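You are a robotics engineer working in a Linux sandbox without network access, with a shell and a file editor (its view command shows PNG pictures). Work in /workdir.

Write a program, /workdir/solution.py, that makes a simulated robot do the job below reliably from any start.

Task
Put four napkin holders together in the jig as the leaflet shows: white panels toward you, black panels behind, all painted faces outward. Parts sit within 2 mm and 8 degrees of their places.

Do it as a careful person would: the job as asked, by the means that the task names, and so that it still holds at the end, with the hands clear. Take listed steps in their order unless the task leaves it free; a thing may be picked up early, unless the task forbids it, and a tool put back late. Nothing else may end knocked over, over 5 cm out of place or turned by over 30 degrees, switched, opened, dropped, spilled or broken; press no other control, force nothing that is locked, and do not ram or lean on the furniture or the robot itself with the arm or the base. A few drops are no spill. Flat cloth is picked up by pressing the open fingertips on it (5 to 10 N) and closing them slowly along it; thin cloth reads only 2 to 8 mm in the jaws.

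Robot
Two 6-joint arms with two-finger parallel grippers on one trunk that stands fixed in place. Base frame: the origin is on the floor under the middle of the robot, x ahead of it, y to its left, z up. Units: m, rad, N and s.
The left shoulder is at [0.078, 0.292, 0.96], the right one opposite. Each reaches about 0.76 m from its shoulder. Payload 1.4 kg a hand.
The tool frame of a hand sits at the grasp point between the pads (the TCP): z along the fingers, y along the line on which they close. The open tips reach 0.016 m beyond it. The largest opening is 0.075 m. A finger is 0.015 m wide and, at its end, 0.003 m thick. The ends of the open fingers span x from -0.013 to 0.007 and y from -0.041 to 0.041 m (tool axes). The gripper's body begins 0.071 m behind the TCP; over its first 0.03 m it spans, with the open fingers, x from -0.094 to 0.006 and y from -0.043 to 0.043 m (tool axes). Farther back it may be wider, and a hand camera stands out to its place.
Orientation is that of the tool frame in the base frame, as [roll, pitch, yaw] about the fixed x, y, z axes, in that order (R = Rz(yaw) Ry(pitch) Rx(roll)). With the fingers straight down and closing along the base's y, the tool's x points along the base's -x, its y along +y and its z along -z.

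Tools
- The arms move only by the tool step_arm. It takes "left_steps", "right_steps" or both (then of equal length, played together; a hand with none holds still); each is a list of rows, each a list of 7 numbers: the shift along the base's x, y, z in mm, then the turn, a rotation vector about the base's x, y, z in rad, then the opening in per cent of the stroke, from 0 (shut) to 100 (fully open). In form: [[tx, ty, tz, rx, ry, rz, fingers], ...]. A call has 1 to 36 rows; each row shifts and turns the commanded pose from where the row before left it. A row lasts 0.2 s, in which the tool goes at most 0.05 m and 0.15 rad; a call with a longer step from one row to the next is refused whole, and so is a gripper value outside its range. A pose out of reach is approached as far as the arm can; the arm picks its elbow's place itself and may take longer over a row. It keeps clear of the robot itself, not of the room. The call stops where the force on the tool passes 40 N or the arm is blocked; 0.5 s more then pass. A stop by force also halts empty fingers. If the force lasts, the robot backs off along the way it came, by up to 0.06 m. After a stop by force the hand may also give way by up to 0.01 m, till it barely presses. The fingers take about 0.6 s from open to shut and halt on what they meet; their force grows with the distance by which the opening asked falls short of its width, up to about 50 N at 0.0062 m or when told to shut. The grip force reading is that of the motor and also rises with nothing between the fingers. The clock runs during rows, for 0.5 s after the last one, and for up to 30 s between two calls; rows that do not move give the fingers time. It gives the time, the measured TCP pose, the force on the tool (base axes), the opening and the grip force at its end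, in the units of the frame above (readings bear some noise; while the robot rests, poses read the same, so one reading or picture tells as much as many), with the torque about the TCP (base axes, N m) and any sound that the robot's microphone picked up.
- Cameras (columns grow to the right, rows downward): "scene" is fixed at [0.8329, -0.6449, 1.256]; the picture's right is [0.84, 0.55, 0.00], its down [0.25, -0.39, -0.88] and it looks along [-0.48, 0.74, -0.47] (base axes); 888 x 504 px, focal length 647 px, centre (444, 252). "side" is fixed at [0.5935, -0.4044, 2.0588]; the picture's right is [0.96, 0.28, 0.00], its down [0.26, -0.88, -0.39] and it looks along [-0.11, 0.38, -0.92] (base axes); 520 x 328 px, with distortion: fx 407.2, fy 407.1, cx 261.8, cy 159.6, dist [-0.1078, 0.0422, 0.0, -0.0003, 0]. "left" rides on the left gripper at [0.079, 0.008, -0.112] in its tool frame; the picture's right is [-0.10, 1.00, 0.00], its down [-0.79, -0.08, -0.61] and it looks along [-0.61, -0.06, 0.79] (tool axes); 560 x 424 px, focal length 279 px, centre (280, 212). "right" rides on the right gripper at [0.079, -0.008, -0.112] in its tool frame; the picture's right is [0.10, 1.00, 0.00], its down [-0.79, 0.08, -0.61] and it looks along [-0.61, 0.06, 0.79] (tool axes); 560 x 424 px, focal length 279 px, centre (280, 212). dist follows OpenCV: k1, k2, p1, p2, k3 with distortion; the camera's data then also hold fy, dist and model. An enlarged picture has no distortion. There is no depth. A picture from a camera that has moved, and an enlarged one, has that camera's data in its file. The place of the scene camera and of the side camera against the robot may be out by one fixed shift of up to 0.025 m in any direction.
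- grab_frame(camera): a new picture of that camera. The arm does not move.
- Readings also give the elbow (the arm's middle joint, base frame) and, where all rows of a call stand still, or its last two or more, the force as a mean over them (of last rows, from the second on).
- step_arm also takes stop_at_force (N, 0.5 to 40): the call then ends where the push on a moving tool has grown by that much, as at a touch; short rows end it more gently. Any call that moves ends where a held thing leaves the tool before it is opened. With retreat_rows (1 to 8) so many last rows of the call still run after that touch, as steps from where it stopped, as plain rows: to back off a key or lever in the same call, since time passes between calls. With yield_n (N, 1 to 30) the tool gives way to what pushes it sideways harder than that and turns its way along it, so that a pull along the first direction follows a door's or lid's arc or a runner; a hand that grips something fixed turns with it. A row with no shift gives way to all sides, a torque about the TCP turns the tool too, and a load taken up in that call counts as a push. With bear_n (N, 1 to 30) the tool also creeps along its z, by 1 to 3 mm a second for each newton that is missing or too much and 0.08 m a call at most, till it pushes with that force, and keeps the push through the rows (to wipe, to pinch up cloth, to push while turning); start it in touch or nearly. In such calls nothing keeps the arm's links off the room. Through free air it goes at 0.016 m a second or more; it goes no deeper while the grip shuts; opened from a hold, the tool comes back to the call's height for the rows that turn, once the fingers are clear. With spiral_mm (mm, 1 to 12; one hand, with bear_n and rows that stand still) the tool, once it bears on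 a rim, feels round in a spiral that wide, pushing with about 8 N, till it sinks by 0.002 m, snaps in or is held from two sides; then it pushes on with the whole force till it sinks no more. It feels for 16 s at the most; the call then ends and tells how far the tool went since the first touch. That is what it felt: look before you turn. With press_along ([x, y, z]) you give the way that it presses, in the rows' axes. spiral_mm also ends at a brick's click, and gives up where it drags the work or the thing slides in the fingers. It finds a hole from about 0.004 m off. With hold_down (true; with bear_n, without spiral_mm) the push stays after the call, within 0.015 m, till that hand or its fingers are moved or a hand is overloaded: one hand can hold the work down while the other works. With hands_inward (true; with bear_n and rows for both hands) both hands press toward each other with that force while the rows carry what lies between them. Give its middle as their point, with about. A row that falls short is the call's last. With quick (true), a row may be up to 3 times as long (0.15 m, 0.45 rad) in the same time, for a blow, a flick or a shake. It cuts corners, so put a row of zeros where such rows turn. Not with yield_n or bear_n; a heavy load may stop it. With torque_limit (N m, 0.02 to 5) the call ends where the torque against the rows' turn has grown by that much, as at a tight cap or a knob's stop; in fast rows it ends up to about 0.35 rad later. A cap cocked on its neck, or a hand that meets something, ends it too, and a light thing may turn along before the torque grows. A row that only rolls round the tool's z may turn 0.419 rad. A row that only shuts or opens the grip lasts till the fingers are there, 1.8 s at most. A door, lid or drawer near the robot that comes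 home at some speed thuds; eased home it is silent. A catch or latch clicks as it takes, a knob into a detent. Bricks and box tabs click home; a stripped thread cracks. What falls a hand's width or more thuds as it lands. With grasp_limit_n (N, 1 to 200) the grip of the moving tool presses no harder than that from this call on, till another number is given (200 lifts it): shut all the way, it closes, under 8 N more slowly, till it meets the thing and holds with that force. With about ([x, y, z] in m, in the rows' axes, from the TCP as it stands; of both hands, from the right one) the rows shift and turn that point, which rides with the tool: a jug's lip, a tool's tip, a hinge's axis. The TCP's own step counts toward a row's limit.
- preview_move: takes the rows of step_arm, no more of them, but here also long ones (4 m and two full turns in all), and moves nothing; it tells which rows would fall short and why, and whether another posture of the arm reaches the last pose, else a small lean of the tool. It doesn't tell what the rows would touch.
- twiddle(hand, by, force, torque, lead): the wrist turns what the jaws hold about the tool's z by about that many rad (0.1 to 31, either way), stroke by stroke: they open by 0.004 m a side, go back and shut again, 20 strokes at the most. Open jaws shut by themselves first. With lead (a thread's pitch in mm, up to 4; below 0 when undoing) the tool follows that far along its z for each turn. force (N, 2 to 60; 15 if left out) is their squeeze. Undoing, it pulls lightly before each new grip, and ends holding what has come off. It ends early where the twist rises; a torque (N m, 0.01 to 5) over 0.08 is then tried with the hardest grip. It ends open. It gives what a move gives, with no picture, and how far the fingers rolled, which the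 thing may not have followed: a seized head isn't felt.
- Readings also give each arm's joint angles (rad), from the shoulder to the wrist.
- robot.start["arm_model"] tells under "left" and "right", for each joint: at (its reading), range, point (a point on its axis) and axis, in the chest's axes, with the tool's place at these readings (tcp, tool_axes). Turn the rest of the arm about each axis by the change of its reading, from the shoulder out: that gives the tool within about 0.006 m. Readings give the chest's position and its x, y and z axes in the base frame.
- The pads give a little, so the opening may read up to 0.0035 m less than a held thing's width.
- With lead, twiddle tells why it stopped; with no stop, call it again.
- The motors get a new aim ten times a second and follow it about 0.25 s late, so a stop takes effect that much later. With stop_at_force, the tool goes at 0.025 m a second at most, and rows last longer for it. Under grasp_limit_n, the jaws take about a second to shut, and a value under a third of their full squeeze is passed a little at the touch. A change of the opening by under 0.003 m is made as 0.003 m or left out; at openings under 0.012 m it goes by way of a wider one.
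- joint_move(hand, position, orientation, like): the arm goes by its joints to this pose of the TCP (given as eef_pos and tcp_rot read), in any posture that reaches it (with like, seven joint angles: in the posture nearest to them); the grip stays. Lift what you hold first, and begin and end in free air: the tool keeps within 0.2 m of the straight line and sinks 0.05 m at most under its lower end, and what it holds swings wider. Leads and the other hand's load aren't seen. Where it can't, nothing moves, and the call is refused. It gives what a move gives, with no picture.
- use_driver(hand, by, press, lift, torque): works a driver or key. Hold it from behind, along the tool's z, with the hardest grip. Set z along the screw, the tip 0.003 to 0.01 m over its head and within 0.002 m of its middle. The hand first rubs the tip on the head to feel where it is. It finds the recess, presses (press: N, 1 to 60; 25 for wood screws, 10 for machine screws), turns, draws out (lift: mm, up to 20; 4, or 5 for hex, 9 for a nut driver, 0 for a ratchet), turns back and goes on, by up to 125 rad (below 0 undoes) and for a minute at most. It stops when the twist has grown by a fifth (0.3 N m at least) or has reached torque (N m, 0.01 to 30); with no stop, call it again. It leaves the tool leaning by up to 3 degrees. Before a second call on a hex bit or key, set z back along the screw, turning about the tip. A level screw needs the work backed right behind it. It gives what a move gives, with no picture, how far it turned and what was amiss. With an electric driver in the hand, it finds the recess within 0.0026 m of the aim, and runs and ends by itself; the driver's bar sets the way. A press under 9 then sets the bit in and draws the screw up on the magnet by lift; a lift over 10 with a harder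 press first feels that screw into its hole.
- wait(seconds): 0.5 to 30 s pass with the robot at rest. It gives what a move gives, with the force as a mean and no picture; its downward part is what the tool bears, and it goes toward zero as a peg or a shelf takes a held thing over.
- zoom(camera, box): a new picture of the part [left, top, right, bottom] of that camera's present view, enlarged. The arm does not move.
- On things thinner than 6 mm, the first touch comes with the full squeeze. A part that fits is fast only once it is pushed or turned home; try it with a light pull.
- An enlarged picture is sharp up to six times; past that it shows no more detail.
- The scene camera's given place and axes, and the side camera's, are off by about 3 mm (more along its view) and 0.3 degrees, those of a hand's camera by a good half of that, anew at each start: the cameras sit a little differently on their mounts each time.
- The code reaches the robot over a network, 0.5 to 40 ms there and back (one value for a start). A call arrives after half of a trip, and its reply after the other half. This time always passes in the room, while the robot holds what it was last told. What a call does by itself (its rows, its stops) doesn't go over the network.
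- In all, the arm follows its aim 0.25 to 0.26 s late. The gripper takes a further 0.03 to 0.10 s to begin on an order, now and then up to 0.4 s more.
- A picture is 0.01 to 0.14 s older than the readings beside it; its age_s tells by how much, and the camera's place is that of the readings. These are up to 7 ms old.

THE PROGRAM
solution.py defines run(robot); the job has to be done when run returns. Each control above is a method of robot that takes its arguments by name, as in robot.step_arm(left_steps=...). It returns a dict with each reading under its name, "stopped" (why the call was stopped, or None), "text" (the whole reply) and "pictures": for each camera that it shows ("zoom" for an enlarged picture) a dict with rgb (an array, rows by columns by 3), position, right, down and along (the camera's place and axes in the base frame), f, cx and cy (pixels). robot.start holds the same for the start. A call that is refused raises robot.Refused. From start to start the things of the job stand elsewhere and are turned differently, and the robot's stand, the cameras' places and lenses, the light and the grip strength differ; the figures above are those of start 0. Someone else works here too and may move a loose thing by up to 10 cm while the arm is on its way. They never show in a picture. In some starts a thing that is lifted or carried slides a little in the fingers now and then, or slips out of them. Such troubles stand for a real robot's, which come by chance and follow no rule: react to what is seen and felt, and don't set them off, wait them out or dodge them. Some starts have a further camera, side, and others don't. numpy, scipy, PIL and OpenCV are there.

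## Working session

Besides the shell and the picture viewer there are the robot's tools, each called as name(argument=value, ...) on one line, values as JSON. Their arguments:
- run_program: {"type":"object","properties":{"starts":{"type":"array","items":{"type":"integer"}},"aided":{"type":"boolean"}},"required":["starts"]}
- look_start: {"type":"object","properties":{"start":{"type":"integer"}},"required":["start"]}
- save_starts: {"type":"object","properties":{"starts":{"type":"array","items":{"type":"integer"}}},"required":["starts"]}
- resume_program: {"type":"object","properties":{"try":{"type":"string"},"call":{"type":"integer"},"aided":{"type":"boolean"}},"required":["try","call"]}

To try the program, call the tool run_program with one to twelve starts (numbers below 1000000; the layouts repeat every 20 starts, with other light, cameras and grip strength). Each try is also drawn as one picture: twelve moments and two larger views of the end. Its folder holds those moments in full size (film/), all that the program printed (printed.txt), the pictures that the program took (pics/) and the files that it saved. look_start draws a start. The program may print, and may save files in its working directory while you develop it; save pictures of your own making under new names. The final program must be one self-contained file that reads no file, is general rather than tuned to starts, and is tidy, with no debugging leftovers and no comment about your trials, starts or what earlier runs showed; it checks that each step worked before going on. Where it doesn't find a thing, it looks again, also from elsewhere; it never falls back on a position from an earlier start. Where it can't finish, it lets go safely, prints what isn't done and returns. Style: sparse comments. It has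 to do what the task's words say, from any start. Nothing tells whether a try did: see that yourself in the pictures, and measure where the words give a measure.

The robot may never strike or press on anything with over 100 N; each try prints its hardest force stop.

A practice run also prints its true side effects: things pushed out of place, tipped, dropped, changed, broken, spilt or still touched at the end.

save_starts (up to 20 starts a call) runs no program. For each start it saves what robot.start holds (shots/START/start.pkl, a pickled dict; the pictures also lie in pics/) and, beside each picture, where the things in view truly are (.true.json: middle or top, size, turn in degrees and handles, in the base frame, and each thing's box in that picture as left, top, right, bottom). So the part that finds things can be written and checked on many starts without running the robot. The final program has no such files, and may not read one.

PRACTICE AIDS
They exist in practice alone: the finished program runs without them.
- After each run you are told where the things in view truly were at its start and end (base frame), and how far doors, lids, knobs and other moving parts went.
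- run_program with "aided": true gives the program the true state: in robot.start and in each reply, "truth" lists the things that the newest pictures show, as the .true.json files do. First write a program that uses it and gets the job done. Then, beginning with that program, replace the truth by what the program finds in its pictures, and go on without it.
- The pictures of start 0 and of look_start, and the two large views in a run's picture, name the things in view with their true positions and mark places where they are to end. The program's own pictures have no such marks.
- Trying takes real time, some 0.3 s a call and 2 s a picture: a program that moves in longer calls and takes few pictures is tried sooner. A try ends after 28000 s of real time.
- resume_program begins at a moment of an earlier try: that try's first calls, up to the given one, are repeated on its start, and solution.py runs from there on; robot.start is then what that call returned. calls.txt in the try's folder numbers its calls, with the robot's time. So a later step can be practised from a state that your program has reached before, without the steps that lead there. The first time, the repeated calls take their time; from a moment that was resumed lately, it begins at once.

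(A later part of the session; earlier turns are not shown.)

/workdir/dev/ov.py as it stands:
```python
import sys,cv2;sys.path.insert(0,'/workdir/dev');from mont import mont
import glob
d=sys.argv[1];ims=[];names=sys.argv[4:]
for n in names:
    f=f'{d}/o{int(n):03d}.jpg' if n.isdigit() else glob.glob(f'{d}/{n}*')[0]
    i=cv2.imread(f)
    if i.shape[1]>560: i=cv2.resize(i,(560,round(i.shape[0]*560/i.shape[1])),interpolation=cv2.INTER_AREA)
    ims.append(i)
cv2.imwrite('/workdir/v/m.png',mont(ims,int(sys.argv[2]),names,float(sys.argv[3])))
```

```bash
cd /workdir && sed -e 's/  */ /g' runs/010_start18/log.txt | grep -n -E "LOOK|FINAL|STOP|PICK|HOLD| r [0-9]+ cmd| l [0-9]+ cmd" | cut -c1-175 | sed -n 1,135p
```

```text
6: 3.1 c2 r 7 cmd [ 0. 23.2 41.8 13.7 -2.6 -20.1] got [ -1.7 22.4 41. 13.2 -2.7 -20.1] F [ 0. 0. -1.] open 75.0 
7: 4.0 c3 r 2 cmd [ 1.7 0.8 0.8 0.4 0.1 -0. ] got [ 2.6 1.6 1. 0.6 0.1 -0.2] F [-0. -1. -1.] open 75.0 
8: 15.9 c5 l 54 cmd [544.4 100.1 15. 3.8 -38.6 40.8] got [542.6 102.6 16.8 -0.2 -33.9 45. ] F [4. 4. 2.] open 75.0 
9: 16.9 c6 l 2 cmd [ 1.8 -2.5 -1.8 -0.3 -0. 0.1] got [ 2.2 -4.6 -3.6 -0.4 0.1 -0.2] F [2. 3. 0.] open 75.0 
24: 31.4 c11 l 58 cmd [-570.6 -154.8 75.3 4.3 42.3 -17. ] got [-592.3 -95.2 83.2 3.2 40.9 -22.6] F [ 1. -1. -1.] open 75.0 
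25: 37.1 c12 r 26 cmd [-21.8 112.5 -61.4 -9. 30.5 -99.1] got [ -21.4 111.8 -60.7 -7.4 27.2 -100. ] F [-0. -1. 0.] open 75.0 
33: 43.8 c16 r 23 cmd [-340.2 44.8 -84. 6.8 4. 50.4] got [-322.7 92.2 -88.1 7.9 3.1 49.8] F [1. 0. 1.] open 75.0 
34: 44.7 c17 r 2 cmd [-1.3 -0.4 -0.5 -0.2 0. 0.4] got [-2. 0. -0.8 -0.4 0.2 0.4] F [ 1. -2. -0.] open 75.0 
43: 50.6 c19 r 23 cmd [651.1 -3.2 1.8 7.5 -10.5 -84.8] got [632.2 -92.6 -0.1 6.9 -13.7 -83.8] F [ 0. 0. -2.] open 75.0 
53: 50.6 c20 PICK right base [83.76 33.75 23.51 -0.59 1.01 31.09] 0.4552438205150427 [ -1.81 0. 11.91 0. 173.5 0. ]
54: 53.0 c21 r 3 cmd [0. 0. 0. 0. 0. 0.] got [ 0.3 -0.2 -0.3 -0.1 -0. -0.1] F [-0. 0. -1.] open 70.1 
55: 57.0 c22 r 17 cmd [-247.6 76.8 -41.4 -10. -5.3 75. ] got [-226.9 109.3 -41.9 -9.6 -4.9 75. ] F [ 2. 5. -0.] open 70.1 
56: 59.5 c23 r 10 cmd [-61. -11.2 -42.1 -10.7 -10.7 21. ] got [-59.3 -2.8 -38.5 -11.8 -8.8 21.3] F [1. 2. 0.] open 70.1 
60: 61.4 c26 r 3 cmd [ 22. 5.2 -28.5 -1.8 -1.4 -0.3] got [ 26. 4.9 -27.7 -1.8 -1.2 -0.2] F [-1. -2. 0.] open 70.1 
63: 62.5 c29 r 1 cmd [ 3. -3. 0.9 -0.1 -0. -0.4] got [ 2.3 -1.7 -0.8 -0.1 -0.2 -0. ] F [ 1. 1. -1.] open 70.1 
66: 63.6 c32 r 1 cmd [ 0.5 -1.6 1.9 0.1 0.2 -0.3] got [ 1.2 -3.3 1.5 -0.2 0.1 -0.5] F [ 0. 3. -1.] open 70.1 
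69: 64.7 c35 r 1 cmd [-1. 1.6 1. 0.4 0.2 0.1] got [-1.4 1.3 1.6 0.5 0.1 0.1] F [ 1. 4. -2.] open 70.1 
72: 66.4 c38 r 4 cmd [ -0.5 1. -16.9 -0.1 0.1 0.2] got [ 0.1 -1. -15.6 -0.2 0. -0.1] F [-0. -3. 2.] open 70.1 {'stop_at_force': 20}
74: 67.4 c40 r 1 cmd [-0.5 0.2 -2.1 -0.3 0.1 0.3] got [-0.1 0.9 -1.4 -0.3 0.1 0.5] F [-1. -4. 1.] open 70.1 {'stop_at_force': 20}
76: 68.9 c42 r 3 cmd [0. 0. 0. 0. 0. 0.] got [ 0.4 -0.3 -0. -0.3 -0.1 0. ] F [-1. -2. -1.] open 48.8 
77: 70.4 c43 r 5 cmd [-0.1 -0.4 18.3 0. -0. -0. ] got [ 1.7 -1.5 15.7 -0.3 0.2 -0.2] F [-1. -1. -1.] open 48.8 
78: 71.3 c44 r 2 cmd [-2. 0.6 29.8 0.3 -0.1 0.2] got [-1.1 0.3 28.8 0.3 -0. 0.7] F [ 0. 0. -2.] open 48.8 
81: 71.3 c45 HOLD right [ -1. 0. 12.1 -0. 173.57 -0. ] [np.float64(0.26239023770079295), np.float64(0.2626734384520613), np.float64(0.2235481995313418), np.float64(0.191133351
82: 75.9 c46 r 18 cmd [-10.7 -77.4 -2.9 1.5 -0.4 -31.4] got [-16.9 -78.2 1.6 -0.1 -0.1 -30.5] F [ 1. 3. -1.] open 48.8 
83: 76.8 c47 r 2 cmd [ 0.9 0.7 -2.7 0.3 -0.4 -0.2] got [ 0.7 1. -2.6 0.2 -0.8 -0.2] F [ 2. 3. -1.] open 48.8 
87: 76.8 c49 LOOK err [11.89 2.23 48.01 1.72 -1.49 0.1 ]
88: 78.5 c50 r 3 cmd [-11.2 -2.9 -37. -1.9 1.2 -0.1] got [-10.4 -3.2 -34.7 -1.6 1.2 -0.2] F [1. 0. 1.] open 48.8 
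91: 78.5 c51 LOOK err [ 2.55 -1.1 12.89 0.25 -0.21 -0.15]
92: 79.4 c52 r 1 cmd [-2.7 0.8 -1.1 -0.3 0.2 0.2] got [-3. 2.2 -1.5 -0. 0.5 0.1] F [ 1. 1. -1.] open 48.8 
97: 79.4 c53 LOOK err [-0.87 0.39 11.1 0.13 0.23 -0.09]
98: 80.5 c54 r 1 cmd [ 0.9 -0.1 -5.4 -0.1 -0.2 0.1] got [ 1.2 -0.9 -5. -0.2 0. -0.1] F [-0. -0. 1.] open 48.8 
103: 80.5 c55 LOOK err [-0.75 0.59 5.96 0.17 0.24 -0.08]
104: 81.7 c56 r 1 cmd [ 0.8 -0.5 -0.1 -0.1 -0.3 0.1] got [-0.2 -0.5 -1.1 -0.4 -0.3 -0.1] F [-1. -3. 1.] open 48.8 
109: 81.7 c57 LOOK err [-0.19 -0.29 5.06 -0.15 -0.03 -0.23]
110: 82.8 c58 r 1 cmd [0.1 0.3 0.8 0.1 0.1 0.2] got [ 0.7 0.8 0.5 0.1 -0.1 0.4] F [-1. -1. 0.] open 48.8 
114: 82.8 c59 LOOK err [ 0.14 0.62 5.29 -0.06 -0.05 0.13]
115: 83.8 c60 r 1 cmd [-0. -0.6 0.5 0.1 0.1 -0.1] got [-0.6 -0.6 -0.6 0. 0.1 0. ] F [0. 1. 0.] open 48.8 
120: 83.8 c61 LOOK err [ 0.01 -0.08 4.86 -0.06 -0.06 0.18]
121: 85.0 c62 r 1 cmd [ 0. 0.1 1. 0.1 0.1 -0.2] got [ 0.1 -0.7 0.7 -0.1 -0. -0.5] F [ 0. 1. -1.] open 48.8 
126: 85.0 c63 LOOK err [-0.26 -0.65 5.05 -0.15 -0.01 -0.17]
127: 86.1 c64 r 1 cmd [0.2 0.6 0.8 0.2 0. 0.2] got [ 0.4 -0.3 0.5 0.2 0.3 0.5] F [-0. 1. -0.] open 48.8 
131: 86.1 c65 LOOK err [-0.92 -0.62 5.77 -0.18 0.46 0.38]
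132: 88.4 c66 r 7 cmd [ 0. 0. -10.5 0. 0. 0. ] got [-0.2 0.1 -5.9 -0.2 0. -0. ] F [ 1. -1. 8.] open 48.8 
135: 88.4 c67 LOOK err [-0.76 0.06 0.81 -0.01 -0.16 0.27]
136: 89.3 c68 r 1 cmd [ 0.8 -0.1 -1. 0. 0.2 -0.3] got [ 0.3 -0.3 -0.2 0. 0.4 -0.2] F [-1. -2. 8.] open 48.8 
139: 89.3 c69 LOOK err [-0.75 -0.1 0.71 0.18 0.23 0.1 ]
140: 90.2 c70 r 1 cmd [ 0.7 0.1 -1. -0.2 -0.2 -0.1] got [-0.2 0.1 -0. -0.1 0. -0. ] F [ 1. -2. 10.] open 48.8 
143: 90.2 c71 LOOK err [-0.83 0. 0.72 0.1 0.22 0.13]
144: 91.1 c72 r 1 cmd [ 0.8 -0. -1. -0.1 -0.2 -0.1] got [-0.7 0. -0.7 0.1 0.1 -0.1] F [ 1. -0. 15.] open 48.8 
147: 91.1 c73 LOOK err [-0.86 -0.01 0.62 0.2 0.24 -0.01]
148: 92.0 c74 r 1 cmd [ 0.9 0. -1. -0.2 -0.2 0. ] got [ 0.3 -0.1 -0. -0.2 0. 0. ] F [ 1. -3. 13.] open 48.8 
151: 92.0 c75 LOOK err [-0.89 -0.06 0.73 0.04 0.35 -0.05]
152: 93.6 c76 r 3 cmd [0. 0. 0. 0. 0. 0.] got [-0.7 -3.8 0.6 -1.2 0.3 0. ] F [ 0. -4. 16.] open 58.5 
153: 95.3 c77 r 6 cmd [-0.1 2.9 45.5 1.3 -0.2 -0. ] got [ 3.9 6.9 36.9 1.5 -1.4 -0.3] F [ 1. 1. -2.] open 58.8 
156: 95.3 c79 FINAL err [-0.92 -0.03 1.07 -0.34 0.7 -0.07]
157: 95.3 c79 PICK right base [-358.75 10.6 16.4 5.14 -1.85 1.96] 0.6066698041203313 [ 3.6 -0. 12.31 -178.84 0. 20.38]
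158: 97.5 c80 r 3 cmd [0. 0. 0. 0. 0. 0.] got [-0.1 0.3 0.9 0.4 -0.1 0.1] F [-0. -1. -1.] open 69.8 
159: 106.2 c82 r 37 cmd [-354.7 73.4 82.7 24.7 2.1 129.2] got [-328.9 125.7 81.2 23.1 -7.9 128.9] F [ 2. -4. -1.] open 69.8 
160: 110.0 c83 r 16 cmd [-73.9 -85.8 -73.8 1. -18.2 51. ] got [-89.5 -73.3 -72.2 -0. -17.3 51. ] F [ 3. -2. 0.] open 69.8 
161: 110.9 c84 r 2 cmd [ 2.2 0.6 -1.2 0.2 -0.2 -0.1] got [ 3. -1.1 -3.1 0.1 -0.4 -0.1] F [-2. 2. 0.] open 69.8 
166: 110.9 c86 PICK right base [-368.65 34.28 26.12 1.99 0.51 1.7 ] 0.7962779831093793 [ 5.34 -0. 12.49 -177.4 0. 30.48]
167: 113.1 c87 r 3 cmd [0. 0. 0. 0. 0. 0.] got [-0. -0.2 -0.1 -0.1 0. 0. ] F [-1. 2. -0.] open 69.8 
168: 115.0 c88 r 7 cmd [-16.1 22. 10.9 -4.2 8.9 0.1] got [-13.4 25.9 13.1 -2.6 9.3 0.1] F [ 4. -5. -0.] open 69.8 
172: 115.0 c90 PICK right base [-364.84 39.92 24.65 3.17 1.33 1.17] 0.767688251784972 [ 5.34 -0. 12.49 -177.4 0. 30.48]
173: 117.0 c91 r 3 cmd [0. 0. 0. 0. 0. 0.] got [ 0. 0.1 0.2 -0. -0. -0. ] F [ 2. -2. -0.] open 69.8 
174: 118.1 c92 r 3 cmd [ 3.1 5. -3.6 0.8 1.1 -0.4] got [ 4.8 2.5 -5.3 0.8 0.6 -0.3] F [ 0. -1. -0.] open 69.8 
178: 119.5 c95 r 2 cmd [ -0.3 1.1 -27.3 0.2 0.3 -0.2] got [ 0.3 1.4 -25.9 0.3 0.5 -0. ] F [ 4. -5. 1.] open 69.8 
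182: 120.7 c98 r 1 cmd [ 1.3 -3.1 -1.7 0.1 -0.4 -0.1] got [ 1.3 -4.1 -2.5 -0.1 -0.1 0. ] F [-4. 3. -1.] open 69.8 
186: 121.9 c101 r 1 cmd [-1.8 -0.7 2. 0.2 -0.2 -0. ] got [-2.1 -0.6 1.7 0.3 -0.3 -0.5] F [ 0. -0. -0.] open 69.8 
190: 123.7 c104 r 4 cmd [ -0.2 -0.4 -16. -0.1 -0.2 0.5] got [ -1.3 1. -12.9 -0.3 -0.2 0.5] F [ 0. -0. 1.] open 69.8 {'stop_at_force': 20}
193: 124.9 c106 r 1 cmd [ 1.2 -1.2 -3. 0.2 0.1 0. ] got [ 1.3 -2.6 -4.7 0.4 -0.2 0. ] F [-3. 4. -2.] open 69.8 {'stop_at_force': 20}
196: 125.9 c108 r 1 cmd [-0.2 0.9 1.8 -0.3 0.2 -0. ] got [-0.6 3.2 2. -0. 0.3 -0.1] F [ 4. -5. -1.] open 69.8 {'stop_at_force': 20}
199: 127.6 c110 r 3 cmd [0. 0. 0. 0. 0. 0.] got [-0.5 -0.2 0.3 0. 0.2 0.1] F [ 0. -2. 0.] open 48.8 
200: 129.1 c111 r 5 cmd [ 0.3 -0.3 18.2 0. 0. -0. ] got [ 0.4 -2.3 15.1 -0.2 -0.2 0.1] F [ 0. 0. -1.] open 48.8 
201: 130.2 c112 r 3 cmd [-0.2 1.6 30.1 0.2 0.2 -0.1] got [ 0.8 2.5 30.1 -0.1 0.1 -0.1] F [ 2. -2. -1.] open 48.8 
203: 130.2 c113 HOLD right [ 3.74 -0.15 11.89 -177.17 -0.12 30.56] [np.float64(0.26385037786723897), np.float64(0.2530417026929805), np.float64(0.26177751606085436)]
204: 133.2 c114 r 11 cmd [ 43.8 42.6 84.2 0. 5.9 -36.9] got [ 50.2 33.8 83. -0. 5.1 -36.6] F [ 3. -3. -2.] open 48.8 
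205: 141.6 c116 r 37 cmd [ 373.5 35.2 -92.1 -8.6 -9.2 -143.9] got [ 368. -21.9 -90.7 -6.7 4.3 -144.4] F [ 0. 4. -1.] open 48.8 
206: 142.5 c117 r 2 cmd [ 1.1 -1.8 -1.3 -0. 0. 0. ] got [ 1.5 -3.1 -1.6 -0.1 0. -0.1] F [ 1. 2. -0.] open 48.8 
211: 142.5 c119 LOOK err [-19.05 -0.62 44.4 2.39 -0.24 0.82]
212: 144.2 c120 r 3 cmd [ 19.2 2.4 -34. -2.5 0.1 -0.8] got [ 24.4 3.7 -31.4 -2.5 0.1 -1. ] F [-0. -0. -0.] open 48.8 
215: 144.2 c121 LOOK err [ 2.3 3.87 13.27 -0.04 -0.56 0.04]
216: 145.3 c122 r 1 cmd [-1.8 -3.7 -1.5 -0. 0.6 -0.1] got [-2.2 -4.3 -2.1 -0. 0.4 0.1] F [-0. -3. -1.] open 48.8 
219: 145.3 c123 LOOK err [ 0.46 -1.68 10.22 -0.21 -0.26 -0.03]
220: 146.2 c124 r 1 cmd [-0.6 1.5 1.6 0.2 0.3 0. ] got [-0.1 2.8 3.1 0.2 -0. 0. ] F [-1. -1. 0.] open 48.8 
223: 146.2 c125 LOOK err [ 0.66 0.44 13.05 0.07 -0.24 -0.06]
224: 147.2 c126 r 1 cmd [-0.5 -0.3 -7.5 -0.1 0.2 0.1] got [-0.1 -1.2 -6.1 -0.2 0.7 0. ] F [-0. 1. 1.] open 48.8 
229: 147.2 c127 LOOK err [-1.12 -0.29 7.02 -0.02 0.37 0.03]
230: 148.3 c128 r 1 cmd [ 1. 0.4 -1.3 0.1 -0.4 -0. ] got [ 0.6 -0.6 -1.4 -0. -0.1 -0.1] F [ 0. 2. -0.] open 48.8 
235: 148.3 c129 LOOK err [-0.73 -0.56 5.34 0.06 0.33 -0.04]
236: 149.5 c130 r 1 cmd [ 0.6 0.6 0.5 -0. -0.3 0.1] got [-0.4 0.1 -0.9 0. -0.4 0. ] F [0. 3. 2.] open 48.8 
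241: 149.5 c131 LOOK err [ 0.4 -0.73 4.16 0.17 -0.11 -0.17]
242: 150.7 c132 r 1 cmd [-0.5 0.6 1.7 -0.2 0.1 0.2] got [0.3 1.7 1.9 0.1 0. 0. ] F [ 0. -4. 1.] open 48.8 
245: 150.7 c133 LOOK err [ 0.51 0.69 6.07 0.3 -0.04 -0.14]
246: 151.6 c134 r 1 cmd [-0.5 -0.7 -0.3 -0.3 0. 0.1] got [-0.3 1. 0. -0.5 -0. 0.1] F [-0. -0. 2.] open 48.8 
251: 151.6 c135 LOOK err [ 0.32 1.04 5.75 -0.25 -0.05 -0.13]
252: 152.8 c136 r 1 cmd [-0.2 -0.9 0.1 0.3 0.1 0.1] got [ 0.2 -2.1 -1.1 -0.2 0.2 -0.1] F [1. 1. 0.] open 48.8 
257: 152.8 c137 LOOK err [-0.42 -1.38 4.18 -0.51 0.02 -0.05]
258: 155.2 c138 r 7 cmd [ -0. 0. -10.5 0. 0. 0. ] got [ 0.9 -1. -2.4 -0.2 -0. -0.1] F [-1. 2. 12.] open 48.8 
263: 155.2 c139 LOOK err [ 0.99 -0.88 3.07 -0.39 -0.23 -0.14]
264: 156.4 c140 r 1 cmd [-1. 0.9 -1. 0.4 0.2 0.1] got [-0.1 -0.2 -0.2 0.1 -0. 0.3] F [-0. 0. 14.] open 48.8 
269: 156.4 c141 LOOK err [ 0.99 -0.78 3.04 -0.19 -0.3 0.07]
270: 157.6 c142 r 1 cmd [-1. 0.8 -1. 0.2 0.3 -0.1] got [-0.6 -0.1 -0.2 0.1 0. 0. ] F [-1. 0. 16.] open 48.8 
274: 157.6 c143 LOOK err [-0. -0.76 3.63 -0.91 0.04 -0.12]
275: 158.7 c144 r 1 cmd [ 0. 0.8 -1. 0.9 -0. 0.1] got [ 0.5 -0.2 -0.6 0.4 -0.2 0.1] F [-2. -3. 15.] open 48.8 
278: 158.7 c145 LOOK err [ 0.15 -0.64 3.13 -1.3 -0.05 -0.11]
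279: 159.7 c146 r 1 cmd [-0.2 0.6 -1. 1.3 0. 0.1] got [-0.1 -0.3 0.1 0.9 -0.1 0.2] F [ 1. 1. 17.] open 48.8 
282: 159.7 c147 LOOK err [ 0.09 -0.56 3.22 -1.15 -0.26 0.11]
283: 161.2 c148 r 3 cmd [0. 0. 0. 0. 0. 0.] got [ 0.7 1.4 -1.2 0.5 -0.2 0.2] F [-1. -0. 15.] open 58.8 
284: 162.9 c149 r 6 cmd [-0.7 -2.7 47.7 -0.4 0.1 -0.2] got [-1.8 -0.6 36.8 -0.4 0.7 -0. ] F [ 0. -0. -1.] open 58.8 
287: 162.9 c151 FINAL err [ 0.4 -0.42 1.26 -5.35 0.06 0.09]
288: 162.9 c151 PICK right base [ 459.57 -120.64 19.86 10.35 4.94 163.33] 2.0845926880046948 [ 10.07 -0. 11.7 -169.68 0. 60.09]
289: 164.7 c152 r 3 cmd [0. 0. 0. 0. 0. 0.] got [-0.5 0.7 0.5 0.2 0.2 -0.5] F [ 0. -1. -1.] open 69.8 
290: 168.7 c153 r 16 cmd [171.5 60.3 69.6 8. -11.6 1. ] got [189.4 44.5 74.6 6.3 -12.6 1. ] F [1. 5. 0.] open 69.8 
291: 172.2 c154 r 15 cmd [ 234. -192.9 -60.8 -12.7 -0.3 -18.4] got [ 214. -225. -62.5 -13.5 1.2 -18.3] F [-2. -3. 1.] open 69.8 
292: 173.1 c155 r 2 cmd [-1.9 -0.3 1. 0.2 0. -0.2] got [-5.6 -1.6 -0.3 -0.2 0.4 0.1] F [5. 4. 0.] open 69.8 
296: 173.1 c157 PICK right base [ 454.08 -134.12 19.06 13. 6.72 162.22] 1.8930524763690402 [ 10.07 -0. 11.7 -169.68 0. 60.09]
297: 174.7 c158 r 3 cmd [0. 0. 0. 0. 0. 0.] got [-0.1 -0.2 -0.4 -0.1 0. -0.1] F [ 4. 2. -0.] open 69.8 
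298: 175.6 c159 r 2 cmd [-10.1 2.6 -0.4 -0. 1.2 -0.6] got [-7.6 4. 0.7 0.2 0.8 -0.8] F [-3. -3. 0.] open 69.8 
299: 176.6 c160 r 2 cmd [-2.2 -0.4 -1.2 -0.1 0.4 0.2] got [-3.3 -1.1 -2. 0. 0.6 0.1] F [-1. -1. -0.] open 69.8 
302: 176.6 c162 PICK right base [ 457.66 -137.99 17.69 13. 6.11 161.33] 1.928610200017745 [ 10.07 -0. 11.7 -169.68 0. 60.09]
303: 178.0 c163 r 3 cmd [0. 0. 0. 0. 0. 0.] got [ 0.1 -0. 0.2 -0. 0. 0. ] F [-1. -1. 0.] open 69.8 
304: 178.9 c164 r 2 cmd [ 0.8 2.3 -0.6 0.1 -0.1 0.2] got [ 1. 2.7 1.3 0.1 -0.3 0.2] F [2. 1. 0.] open 69.8 
307: 180.3 c167 r 3 cmd [ 0.6 0.4 -30.7 -0.1 0.1 0.1] got [ -0.8 -0.5 -29.9 -0.1 0.1 0.1] F [-1. -0. 0.] open 69.8 
310: 181.2 c170 r 1 cmd [ 0.1 0.9 -1.6 -0.1 0.1 0.1] got [ 0.6 0.2 -2. -0. 0. 0. ] F [-2. -3. 1.] open 69.8 
313: 182.8 c173 r 4 cmd [ 0. 0.8 -15.3 -0.1 0. 0.1] got [ -0.2 1.7 -16.5 -0.4 0.4 0.5] F [-2. -1. -0.] open 69.8 {'stop_at_force': 20}
315: 183.6 c175 r 1 cmd [ 0.4 -1.5 2.4 -0. -0.5 -0.3] got [-0.8 -1.7 2.4 -0. -0.3 -0.4] F [ 4. 4. -1.] open 69.8 {'stop_at_force': 20}
318: 185.1 c177 r 3 cmd [0. 0. 0. 0. 0. 0.] got [ 1.6 0.8 0.9 0. -0.4 -0.1] F [3. 3. 1.] open 48.8 
319: 186.6 c178 r 5 cmd [-0.3 -0.3 18.1 0. -0. 0. ] got [-2.3 -1.1 15.7 -0.1 0.3 0. ] F [4. 2. 0.] open 48.8 
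320: 187.6 c179 r 2 cmd [ 1.4 0.8 29.5 0.2 -0.2 -0. ] got [ 3.5 2.1 30.1 -0.1 -0.2 -0. ] F [ 4. 3. -0.] open 48.8 
322: 187.6 c180 HOLD right [ 10.5 -0.32 13.67 -168.39 -0.12 61.12] [np.float64(0.40681931269262855), np.float64(0.4754441436468192)]
323: 193.7 c181 r 27 cmd [-256.7 180.1 96.5 8.9 14. 91.2] got [-227.2 214.6 96.4 6.5 9.5 92.3] F [2. 4. 1.] open 48.8 
324: 201.0 c182 r 34 cmd [-268.8 -77.7 -98.3 5.6 16. 105.7] got [-279.9 -35. -96.5 15.8 5.4 105.2] F [ 0. 1. -1.] open 48.8 
325: 202.1 c183 r 2 cmd [-1.1 -2.1 -0.5 0. -0. -0.3] got [-1.6 -2.2 -0.5 0.1 0.2 -0.1] F [-0. 4. -2.] open 48.8 
331: 202.1 c185 LOOK err [-2.93 -1.07 44.26 0.13 -0.21 1.15]
```

View /workdir/runs/010_start18/film.png

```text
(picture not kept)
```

```bash
cd /workdir && sed -e 's/  */ /g' runs/010_start18/log.txt | sed -n '325,420p' | cut -c1-165
```

```text
 202.1 c183 r 2 cmd [-1.1 -2.1 -0.5 0. -0. -0.3] got [-1.6 -2.2 -0.5 0.1 0.2 -0.1] F [-0. 4. -2.] open 48.8 
 202.1 c184 cam r184 0.05 18 [ 5.91 -0.06 -2.54 0.45 0.04 -0.13] o198
 202.1 c184 cam r184 0.12 39 [-7.1 4.81 2.36 0.88 1.3 0.16] o199
 202.1 c185 cam r185z 0.04 15 [ 5.77 1.56 -1.57 0.36 -0.39 -0.57] o200
 202.1 c185 cam r185z 0.03 11 [-11.76 7.51 -2.94 0.96 2.29 0.12] o201
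 202.1 c185 fit base ['r185z'] 0.79 164 moved [-0.27 0.05 -0.01 -0.04 0.09 -0.03] at [-66.93 44.93 61.96 0.13 -0.21 1.15] o202
 202.1 c185 LOOK err [-2.93 -1.07 44.26 0.13 -0.21 1.15]
 204.2 c186 r 3 cmd [ 2.7 2. -33. -0.2 0.2 -1.2] got [ 0.9 -0.2 -31.8 0. 0.1 -0.9] F [-1. -3. 1.] open 48.8 
 204.2 c187 cam r187z 0.06 21 [ 1.24 -2.58 -2.37 -0.41 0.12 -0.11] o203
 204.2 c187 cam r187z 0.20 67 [ 11.2 -16.39 -4.85 -3.63 0.73 -3.68] o204
 204.2 c187 fit base ['r187z'] 0.68 157 moved [ 0.01 0.15 -0.14 0.12 -0.04 -0.17] at [-66.07 45.05 30. 0.26 -0.13 0.07] o205
 204.2 c187 LOOK err [-2.07 -0.95 12.3 0.26 -0.13 0.07]
 205.5 c188 r 1 cmd [ 1.9 1.2 -0.5 -0.3 0.1 -0.1] got [ 2. 2.6 -1. -0.1 0. -0.3] F [-0. 3. -0.] open 48.8 
 205.5 c189 cam r189z 0.08 27 [ 0.95 -0.6 -0.69 -0.27 -0.31 -0.08] o206
 205.5 c189 cam r189z 0.11 47 [-9.33 -4.23 -8.2 -1.77 0.29 0.9 ] o207
 205.5 c189 fit base ['r189z'] 0.72 166 moved [ 0.04 -0.03 0.08 0.02 -0.02 0.03] at [-64.07 47.63 29.07 0.15 -0.13 -0.18] o208
 205.5 c189 LOOK err [-0.07 1.63 11.37 0.15 -0.13 -0.18]
 206.9 c190 r 1 cmd [ 0.3 -1.5 -5.7 -0.2 0.1 0.2] got [ 0.2 -2.3 -4.8 -0.2 0.6 -0. ] F [-1. -3. 2.] open 48.8 
 206.9 c191 cam r191z 0.08 25 [ 3.12 -2.37 -0.8 -0.95 -0.24 -0.59] o209
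 206.9 c191 cam r191z 0.19 64 [ 16.49 -19.72 -0.73 -3.78 -0.08 -4.12] o210
 206.9 c191 fit base ['r191z'] 0.65 153 moved [ 0.11 -0.07 0.06 -0.05 0.46 0.08] at [-63.88 45.2 24.42 -0.11 0.94 -0.14] o211
 206.9 c191 LOOK err [ 0.12 -0.8 6.72 -0.11 0.94 -0.14]
 208.1 c192 r 1 cmd [-0.4 0.8 -0.7 0.3 -0.9 0.1] got [-1.5 0.8 0.3 0.1 -0.1 0.4] F [1. 1. 1.] open 48.8 
 208.1 c193 cam r193z 0.09 26 [ 8.76 -4.13 0.05 -0.92 -0.2 -1.82] o212
 208.1 c193 cam r193z 0.16 57 [ 12.12 -17.3 -4.32 -3.92 0.29 -4.13] o213
 208.1 c193 fit base ['r193z'] 0.65 151 moved [ 0.02 -0.04 0.02 -0.04 0.06 0.06] at [-65.35 45.87 24.71 -0.03 0.87 0.32] o214
 208.1 c193 LOOK err [-1.35 -0.13 7.01 -0.03 0.87 0.32]
 209.4 c194 r 1 cmd [ 1.1 0.3 -1.1 0.2 -0.9 -0.3] got [ 0.3 -0.3 -1.1 -0. -0.5 -0.5] F [ 1. -2. 2.] open 48.8 
 209.4 c195 cam r195z 0.08 23 [ 7.77 -2.8 0.41 -0.76 -0.14 -1.69] o215
 209.4 c195 cam r195z 0.18 62 [ 20.13 -21.6 -0.02 -3.84 0.05 -4.33] o216
 209.4 c195 fit base ['r195z'] 0.63 149 moved [ 0.13 0.01 0.19 0.04 0.92 -0.01] at [-64.84 45.68 23.74 0.01 1.33 -0.16] o217
 209.4 c195 LOOK err [-0.84 -0.32 6.04 0.01 1.33 -0.16]
 210.7 c196 r 1 cmd [ 0.5 0.5 0.1 0.2 -1.3 0.2] got [-0.2 0.1 -0.6 -0.3 -1.4 0.1] F [ 0. -2. 3.] open 48.8 
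 210.7 c197 cam r197z 0.08 23 [ 3.99 -1.69 -0.8 -0.35 0.04 -0.58] o218
 210.7 c197 cam r197z 0.21 71 [ 19.03 -21.07 -1.98 -3.57 0.57 -4.44] o219
 210.7 c197 fit base ['r197z'] 0.66 163 moved [ 0.25 -0. 0.29 0.07 2.32 0.03] at [-64.49 45.67 23.2 -0.23 2.26 -0.06] o220
 210.7 c197 LOOK err [-0.49 -0.33 5.5 -0.23 2.26 -0.06]
 211.9 c198 r 1 cmd [-0. 0.5 0.7 0.6 -2.2 0.1] got [-0.6 0.4 1.3 0.2 -2.2 0.2] F [1. 5. 1.] open 48.8 
 211.9 c199 cam r199z 0.07 19 [ 4.4 -3.22 -3.88 -0.61 0.47 -0.81] o221
 211.9 c199 cam r199z 0.21 64 [ 19.94 -20.83 -3.15 -3.38 0.79 -4.51] o222
 211.9 c199 fit base ['r199z'] 0.62 154 moved [-0.01 -0.03 0.11 0.06 1.21 -0.04] at [-64.59 46.1 24.27 0.05 1.31 0.06] o223
 211.9 c199 fit base ['r199z'] 0.63 158 moved [-0.27 -0.01 -0.01 0.02 1.27 0.01] at [-64.84 46.11 24.16 0.02 1.37 0.1 ] o224
 211.9 c199 LOOK err [-0.84 0.11 6.46 0.02 1.37 0.1 ]
 213.3 c200 r 1 cmd [ 0.5 0. -0.4 0.2 -1.4 -0.1] got [ 0.1 0.4 -0.9 0.1 -1.6 0.1] F [0. 2. 3.] open 48.8 
 213.3 c201 cam r201z 0.13 31 [10.26 -2.37 0.54 0.19 -0.01 -1.63] o225
 213.3 c201 cam r201z 0.14 55 [-11. -3.17 -14.76 -1.2 2.79 1.07] o226
 213.3 c201 fit base ['r201z'] 0.69 177 moved [ 0.27 -0.01 0.36 0.06 2.31 -0.02] at [-64.06 46.46 23.3 0.14 2.06 0.23] o227
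 213.3 c201 LOOK err [-0.06 0.46 5.6 0.14 2.06 0.23]
 215.7 c202 r 7 cmd [ 0. 0. -10.5 0. 0. 0. ] got [-0.1 -0.5 -2. -0.2 0.1 0. ] F [ 2. -3. 13.] open 48.8 
 215.7 c203 cam r203z 0.08 18 [ 0.72 0.84 -3.28 -0.01 0.61 -0.29] o228
 215.7 c203 cam r203z 0.14 40 [ 10.6 -13.88 -1.49 -3.61 -0.09 -3.7 ] o229
 215.7 c203 fit base ['r203z'] 0.64 132 moved [ 0.02 -0.01 0.08 0.04 0.05 0.02] at [-64.16 45.91 21.42 0.01 2.24 0.25] o230
 215.7 c203 LOOK err [-0.16 -0.09 3.72 0.01 2.24 0.25]
 217.0 c204 r 1 cmd [ 0.2 0.1 -1. -0. -2.2 -0.3] got [-0.1 -0.1 -0.3 -0.3 -1.3 -0.1] F [ 3. -1. 15.] open 48.8 
 217.0 c205 cam r205z 0.05 12 [ 4.32 1.47 -0.73 0.54 0.53 -0.49] o231
 217.0 c205 cam r205z 0.14 42 [ 14.08 -15.46 -5.26 -2.96 1.56 -3.96] o232
 217.0 c205 fit base ['r205z'] 0.66 136 moved [0.32 0.03 0.1 0.01 0.72 0.12] at [-63.68 45.75 21.03 -0.26 1.68 0.32] o233
 217.0 c205 LOOK err [ 0.32 -0.25 3.33 -0.26 1.68 0.32]
 218.2 c206 r 1 cmd [-0.3 0.2 -1. 0.3 -1.7 -0.3] got [-0.7 -0.3 -0.7 0.2 -1.5 -0.1] F [ 3. -4. 15.] open 48.8 
 218.2 c207 cam r207z 0.07 26 [-3.99 -8.65 -4.57 -1.73 1.98 -0.63] o234
 218.2 c207 cam r207z 0.11 29 [ 13.17 -14.37 -6.94 -2.74 1.99 -3.9 ] o235
 218.2 c207 fit base ['r207z'] 0.52 110 moved [0.42 0.03 0.48 0.41 1.05 0.18] at [-63.57 45.56 20.59 0.32 1.27 0.37] o236
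 218.2 c207 fit base ['r207z'] 0.53 110 moved [0.4 0.04 0.52 0.44 1.12 0.17] at [-63.59 45.56 20.63 0.35 1.34 0.36] o237
 218.2 c207 fit base ['r207z'] 0.56 116 moved [0.34 0.04 0.54 0.44 1.2 0.15] at [-63.65 45.56 20.66 0.36 1.42 0.35] o238
 218.2 c207 LOOK err [ 0.01 -0.48 2.41 -0.09 0.22 0.19]
 219.7 c208 r 1 cmd [-0. 0.5 -1. 0.1 -0.2 -0.2] got [-0.3 0.2 -0.2 -0.2 -0.3 -0.2] F [ 4. -0. 19.] open 48.8 
 219.7 c209 cam r209z 0.04 14 [-9.62 -6.95 -2.8 -1.92 1.36 -0.09] o239
 219.7 c209 cam r209z 0.16 64 [ 4.51 -7.45 -17.77 -0.88 5.19 -1.37] o240
 219.7 c209 fit base ['r209z'] 0.53 111 moved [0.41 0.01 0.59 0.55 1.32 0.21] at [-63.76 45.75 20.43 0.32 1.22 0.24] o241
 219.7 c209 fit base ['r209z'] 0.55 114 moved [0.37 0.02 0.62 0.59 1.4 0.19] at [-63.8 45.75 20.46 0.35 1.3 0.22] o242
 219.7 c209 fit base ['r209z'] 0.54 113 moved [0.37 0.01 0.63 0.59 1.4 0.19] at [-63.8 45.75 20.47 0.35 1.3 0.22] o243
 219.7 c209 LOOK err [-0.17 -0.26 2.14 -0.24 -0.1 0.02]
 221.2 c210 r 1 cmd [ 0.2 0.3 -1. 0.2 0.1 -0. ] got [ 0.3 0.3 -0.6 -0.1 -0.2 -0.2] F [ 2. -4. 18.] open 48.8 
 221.2 c211 cam r211z 0.13 46 [-5.33 -9.75 -0.61 -3.22 1.24 -1.78] o244
 221.2 c211 cam r211z 0.13 52 [ -9.28 -5.38 -14.27 -2.57 4.2 -1.59] o245
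 221.2 c211 fit base ['r211z'] 0.48 101 moved [ 0.49 -0. 0.77 1.07 1.35 0.3 ] at [-63.38 45.99 19.98 0.7 1.1 0.09] o246
 221.2 c211 fit base ['r211z'] 0.53 109 moved [0.43 0.03 0.9 1.18 1.56 0.21] at [-63.44 46.02 20.11 0.81 1.3 0. ] o247
 221.2 c211 fit base ['r211z'] 0.52 109 moved [0.43 0.03 0.9 1.19 1.56 0.21] at [-63.44 46.02 20.11 0.82 1.3 0. ] o248
 221.2 c211 LOOK err [ 0.13 -0.01 1.51 -0.37 -0.26 -0.21]
 222.8 c212 STOP stopped in row 1 (right hand): the force on the tool passed its limit at 40 N (the readings are from after the stop); the commanded pose is now the 
 222.8 c212 r 3 cmd [0. 0. 0. 0. 0. 0.] got [-0. 0.4 -1.6 0.4 0.2 -0.3] F [ 2. -0. 3.] open 58.7 
 224.6 c213 r 6 cmd [ 0.1 -1.5 47.4 -0.3 -0.3 0.3] got [-0.4 -0.2 44.5 -0.4 -0.2 0.1] F [ 0. 1. -2.] open 58.7 
 224.6 c214 cam r214 0.16 63 [-14.28 1.08 3.26 -1.89 -0.89 -0.36] o249
 224.6 c214 cam r214 0.28 117 [-14.72 -3.38 1.02 -3.36 -0.76 0.21] o250
 224.6 c215 fit base ['r215z'] 0.58 200 moved [-1.87 3.32 4.83 4.73 1.26 0.2 ] at [-65.81 49.83 22.48 4.73 1.26 -0.32] o251
 224.6 c215 fit base ['r215z'] 0.58 199 moved [-1.87 3.32 4.86 4.76 1.3 0.19] at [-65.81 49.83 22.5 4.76 1.3 -0.33] o252
 224.6 c215 FINAL err [ 0.06 0.5 -0.06 -0. -0.01 -0.52]
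 224.6 c215 PICK left base [-272.51 213.52 5.3 0.47 -1.22 43.9 ] 21.31968956359915 [-26.41 0. 11.01 0. 134.5 0. ]
 235.2 c217 r 43 cmd [ 147.2 -213.8 226.4 -9.3 -21.6 -111.7] got [ 122.6 -230.9 224.8 -19. -11.1 -111.1] F [-0. -2. -3.] open 58.7 
 236.1 c218 r 2 cmd [-0.8 -0.5 -0.4 0.2 -0.4 -0.4] got [-1.5 -1.3 0.1 0.1 -0.4 -0.6] F [1. 0. 2.] open 58.7 
 237.5 c219 l 3 cmd [0. 0. 0. 0. 0. 0.] got [ 0.1 -0. 0.1 0. 0. -0. ] F [ 1. 1. -1.] open 70.1 
 248.3 c221 l 49 cmd [ 373.4 369. -235.7 34.6 -8.4 -67.6] got [ 419.9 322.8 -267.5 32.2 -11.4 -67. ] F [-0. -3. -0.] open 70.1 
 248.3 c222 cam l222 0.69 68 [ 0.29 -10.71 -5.67 -1.3 0.51 0.21] o253
 248.3 c223 fit base ['l223z'] 0.05 11 moved [ 0.47 -0.7 -0.12 -0.42 0.16 0.83] at [-272.04 212.83 5.18 0.14 -0.9 44.73] o254
 248.3 c223 fit base ['l223z'] 0.07 21 moved [ -0.37 3.7 14.13 -4.12 -11.36 3.71] at [-272.88 217.22 19.43 -7.8 -10.46 47.55] o255
```

```bash
cd /workdir && python3 dev/ov.py runs/010_start18 3 0.8 198 199 200 204 250 253 && sed -e 's/  */ /g' runs/010_start18/log.txt | grep " cam " | cut -c1-90 | awk 'NR<=72' | grep -v "z " | head -40
```

```text
 0.0 c1 cam s1 0.85 347 [ 0.69 0.56 -6.93 -0.03 0.14 -0.01] o003
 16.9 c7 cam l7 0.87 340 [13.64 16.33 -7.51 0.3 2.42 1.78] o006
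 16.9 c9 cam l9 0.86 322 [-1.2 3.04 1.39 -0.04 -0.16 0.17] o014
 37.1 c13 cam r13 0.89 204 [ 49.45 -39.93 1.11 -1.54 0.75 -4.49] o022
 37.1 c15 cam r15 0.86 202 [ 1.84 -5.99 0.72 0.44 -0.17 0.03] o025
 44.7 c18 cam r18 0.25 65 [-5.45 -3.95 -4.52 -1.74 0.76 0.17] o033
 44.7 c18 cam r18 0.47 125 [-10.31 -6.93 5.85 -1.37 1.19 -0.17] o034
 50.6 c20 cam r20 0.69 125 [-0.5 -2.25 8.81 0.89 0.09 -0.24] o041
 59.5 c24 cam r24 0.26 82 [ 0.5 -1.9 -2.22 0.69 0.93 0.31] o050
 59.5 c24 cam r24 0.86 285 [-20.55 -4.71 -5.76 1.93 0.62 -0.06] o051
 61.4 c27 cam r27 0.92 297 [-6.09 0.87 -1.07 0.36 -0.01 0.4 ] o053
 62.5 c30 cam r30 0.96 304 [-0.1 -0.21 -0.09 0.12 -0.06 -0.07] o055
 63.6 c33 cam r33 0.96 322 [-0.14 -0.2 -0.76 0.01 -0.04 0.05] o057
 64.7 c36 cam r36 0.96 319 [ 0.85 -0.27 -0.53 0.04 -0.1 -0.1 ] o059
 66.4 c39 cam r39 0.92 303 [-0.26 0.75 0.71 0.36 -0.01 -0.06] o061
 67.4 c41 cam r41 0.92 306 [ 0.01 -0.28 -0.45 0.01 -0.04 -0.1 ] o062
 76.8 c48 cam r48 0.81 211 [ 4.51 2.26 -1.17 0.87 -0.48 -0.86] o065
 95.3 c78 cam r78 0.94 267 [ 0.38 0.35 -1.04 0.18 0.03 -0.08] o106
 110.9 c85 cam r85 0.05 9 [-3.26 0.07 1.58 0.18 0.66 0.32] o108
 110.9 c85 cam r85 0.06 12 [-0.67 1.46 7.19 0.87 0.9 -0.62] o109
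 115.0 c89 cam r89 0.14 25 [-9.65 -6.68 -6.22 -1.58 0.35 0.26] o112
 115.0 c89 cam r89 0.18 31 [-12.18 -14. -4.48 -2.32 -0.67 0.52] o113
 118.1 c93 cam r93 0.13 23 [-10.05 -6.07 -3.53 -0.88 0.13 0.02] o115
 118.1 c93 cam r93 0.16 29 [-12.54 -14.49 -4.06 -2.52 -0.52 0.6 ] o116
 119.5 c96 cam r96 0.13 25 [-5.92 -2.82 0.5 -0.83 1.22 -0.38] o118
 119.5 c96 cam r96 0.18 33 [-13.64 -15.82 -0.88 -2.15 -1.06 0.15] o119
 120.7 c99 cam r99 0.12 23 [-10.12 -8.31 -3.8 -1.37 -0.13 -0.36] o121
 120.7 c99 cam r99 0.20 37 [-10.96 -11.87 -1.49 -1.21 -1.04 -0.68] o122
 121.9 c102 cam r102 0.15 27 [-9.59 -7.92 -3.02 -1.16 -0.21 -0.41] o124
 121.9 c102 cam r102 0.21 37 [-11.67 -16.15 -1.1 -2.36 -1.33 0.01] o125
 123.7 c105 cam r105 0.18 33 [-10.68 -8.88 -2.61 -1.17 -0.32 -0.45] o127
 123.7 c105 cam r105 0.19 36 [-11.34 -12.48 -0.32 -1.23 -1.05 -0.61] o128
 124.9 c107 cam r107 0.19 35 [-10.15 -9.56 -3.49 -1.44 -0.38 -0.58] o129
 124.9 c107 cam r107 0.21 40 [-10.65 -13.02 -1.73 -1.51 -1.06 -0.74] o130
 125.9 c109 cam r109 0.19 36 [-12.01 -9.93 -2.05 -1.19 -0.45 -0.45] o131
 125.9 c109 cam r109 0.20 38 [-12.2 -12.09 -0.84 -1.15 -0.78 -0.58] o132
 142.5 c118 cam r118 0.37 98 [-4.51 1.48 -3.75 0.48 -0.02 1.06] o134
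 142.5 c118 cam r118 0.62 158 [-19.34 2.13 -4.98 0.47 -0.6 0.84] o135
 162.9 c150 cam r150 0.75 234 [-0.32 0.91 -0.91 0.34 0.31 -0.15] o181
 173.1 c156 cam r156 0.75 15 [ 2.05 -0.54 0.77 0.37 -0.26 -0.56] o183
```

View /workdir/v/m.png

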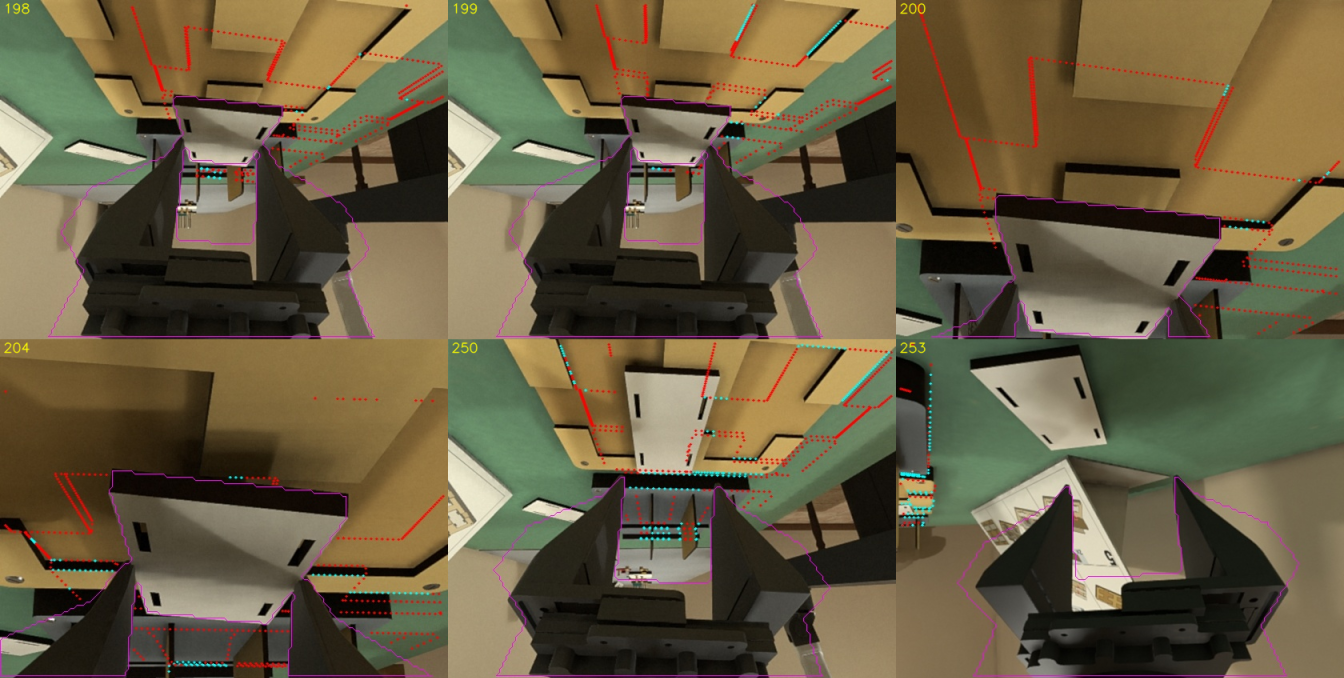

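```bash
cd /workdir && cat dev/ba.py | cut -c1-220 | head -80; ls runs/010_start18/pics | head -8; ls runs/010_start18/pics | wc -l; cat runs/010_start18/pics/$(ls runs/010_start18/pics | grep json | sed -n 3p) | head -40 | tr -d ' \n'; echo; head -8 runs/010_start18/calls.txt | cut -c1-200; ls runs
```

```text
import pickle,time,sys,json
sys.path.insert(0,'dev')
for f in ['parts/a_head.py','parts/b_shapes.py','parts/c_vision.py','dev/model0.py']: exec(open(f).read())
from mont import mont
np.set_printoptions(precision=2,suppress=True,linewidth=150)
def mount(h):
    s=1 if h=='left' else -1
    T=np.eye(4);T[:3,3]=[.0788,.0079*s,-.1125];r=np.array([-.098*s,.995,0]);a=np.array([-.608,-.06*s,.7916]);T[:3,:3]=Rotation.from_matrix(np.c_[r,np.cross(a,r),a]).as_matrix();return T
D=dict(D0);D.update(JY=94,RL=63,RW=89,PY0=0,PX0=0,RT=17,TX=368)
try: D.update(json.load(open('dev/D.json')))
except: pass
def world(D):
    return [Body(station(D))]+[Body(panel(D,c),shift(x,y+D['PY0']*MM,D['PZ']*MM)) for c,x in(('white',-.23),('black',.23)) for y in(-.072,-.024,.024,.072)]
G=[]
for s in(6,12,27):
    P=pickle.load(open(f'runs/006_start{s}/pics.pkl','rb'));C,yaw=P['st'];ST=shift(*C)@rot_z(yaw)
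    bs=[inv(ST)@shift(*t['centre'])@rot_z(t['yaw']*DEG) for t in P['truth'] if t['name']=='white base']
    for h in('left','right'):
        for n in range(14):
            if f'{h}_{n}' not in P: continue
            vs=[View(P[k]) for k in(f'{h}_{n}_0',f'{h}_{n}_1',f'{h}_{n}')]
            T=inv(ST)@vs[0].T;cov=[Body(hand(.075),T@inv(mount(h)),True)]+[Body([hull([(x,y,z) for x in(-53,53) for y in(-28,28) for z in(-12,12)])],b) for b in bs]
            for v in vs: v.T=T;v.covers=cov
            G.append(dict(s=s,h=h,n=n,vs=vs,T0=T,q=P[f'{h}_{n}']['q'],ST=ST,tool=P[f'{h}_{n}']['tool']))
    vs=[View(P[f'sz{k}']) for k in range(5)];T=inv(ST)@vs[0].T
    cov=[Body([hull([(x,y,z) for x in(-53,53) for y in(-28,28) for z in(-12,12)])],b) for b in bs]
    for v in vs: v.T=T;v.covers=cov
    G.append(dict(s=s,h='scene',n=0,vs=vs,T0=T))
W=world(D)
for g in G:
    r=fit_camera(g['vs'][2:3],W,W,spread(6,2.5) if g['h']!='scene' else spread(10,.3))
    for v in g['vs']: v.T=g['vs'][2].T
    r=fit_camera(g['vs'],W,W,spread(1,.3));g['r']=r
print([round(g['r'].share,2) for g in G])
G=[g for g in G if g['r'].share>.4]
keys=[k for k in D if k not in('JT','RX','JR','RR','BL','BW','BT','SX','SY','SXL','SYW','TAB','TABH','PX0','PZ')]
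def cornersof(W): return np.vstack([carry(b.T,s.corners) for b in W for s in b.solids])
for it,reach in enumerate([8,8,6,4,3,3]):
    W=world(D);c0=cornersof(W)
    dC=np.stack([(cornersof(world({**D,k:D[k]+.01}))-c0)/.01 for k in keys],-1)
    off=0;E=[]
    for b in W:
        for s in b.solids:
            if len(s.edges): E.append(s.edges[:,:2]+off)
            off+=len(s.corners)
    E=np.vstack(E);A=c0[E[:,0]];B=c0[E[:,1]]-A
    data=[]
    for g in G:
        Js=[];rs=[];ms=[]
        for v in g['vs'][:2] if g['h']!='scene' and it>2 else g['vs']:
            e=Edges(v,W,W,reach,8)
            if len(e.points)<5: continue
            sl,m=e.peaks();J=e.jacobian(v.T[:3,3])
            t=np.clip(np.einsum('nek,ek->ne',e.points[:,None]-A,B)/(B**2).sum(1),0,1)
            k=norm(e.points[:,None]-A-t[...,None]*B,axis=2).argmin(1);t=t[np.arange(len(k)),k]
            dP=dC[E[k,0]]*(1-t)[:,None,None]+dC[E[k,1]]*t[:,None,None]
            Js.append(np.hstack([J,np.einsum('nk,nkp->np',J[:,:3],dP)]));rs.append(sl);ms.append(m)
        data.append((np.vstack(Js),np.concatenate(rs),np.concatenate(ms)))
    x=np.zeros(len(keys));y=[np.zeros(6) for g in G]
    for width in np.geomspace(reach*.8,max(.6,reach*.2),8):
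        H=np.eye(len(keys))*1.;b=np.zeros(len(keys));L=[]
        for (J,r,m),yy in zip(data,y):
            w=m/(1+((r-J@np.r_[yy,x])/width)**2)**2;F=J.T@(J*w[:,None]);f=J.T@(w*r);Fi=inv(F[:6,:6]+inv(spread(5,2)))
            H+=F[6:,6:]-F[6:,:6]@Fi@F[:6,6:];b+=f[6:]-F[6:,:6]@Fi@f[:6];L.append((Fi,f[:6],F[:6,6:]))
        x=np.linalg.solve(H,b);y=[Fi@(f-F@x) for Fi,f,F in L]
    res=np.concatenate([(r-J@np.r_[yy,x])[m>.5] for (J,r,m),yy in zip(data,y)])
    for k,d in zip(keys,x): D[k]+=d
    for g,yy in zip(G,y):
        T=g['vs'][0].T;T=T@inv(nudged(T,yy))@T
        for v in g['vs']: v.T=T
    print(it,np.median(abs(res)),(abs(res)<1).mean())
print({k:round(D[k],2) for k in keys})
json.dump({k:float(v) for k,v in D.items()},open('dev/D.json','w'))
W=world(D)
for g in G: g['r']=fit_camera(g['vs'],W,W,spread(1,.3))
print([round(g['r'].share,2) for g in G])
pickle.dump([dict({k:g.get(k) for k in('s','h','n','T0','q','ST','tool')},T=g['vs'][0].T,info=g['r'].information,share=g['r'].share) for g in G],open('dev/cal.pkl','wb'))
sc=[g for g in G if g['h']=='scene']
cv2.imwrite('v/m.png',mont([draw(v,W,W) for v in [sc[0]['vs'][4],sc[-1]['vs'][0]]]+[draw(G[k]['vs'][2],W,W) for k in(0,5)],2))
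000_left.json
000_left.png
000_right.json
000_right.png
000_scene.json
000_scene.png
000_side.json
000_side.png
218
{"position":[-0.0218,-1.1486,1.103],"right":[0.8716,-0.4903,0.0],"down":[-0.1437,-0.2554,-0.9561],"along":[0.4688,0.8333,-0.293],"f":688.0,"cx":444.0,"cy":252.0,"age_s":0.027}
1 0.7 s grab_frame
2 3.1 s step_arm
3 4.0 s step_arm
4 11.8 s step_arm
5 15.9 s step_arm
6 16.9 s step_arm
7 16.9 s grab_frame
8 17.6 s zoom
002_start1
003_start7
004_start7
005_start7
006_start12
006_start27
006_start6
007_start27
007_start6
008_start1
008_start19
008_start8
009_start1
009_start19
009_start8
010_start18
```

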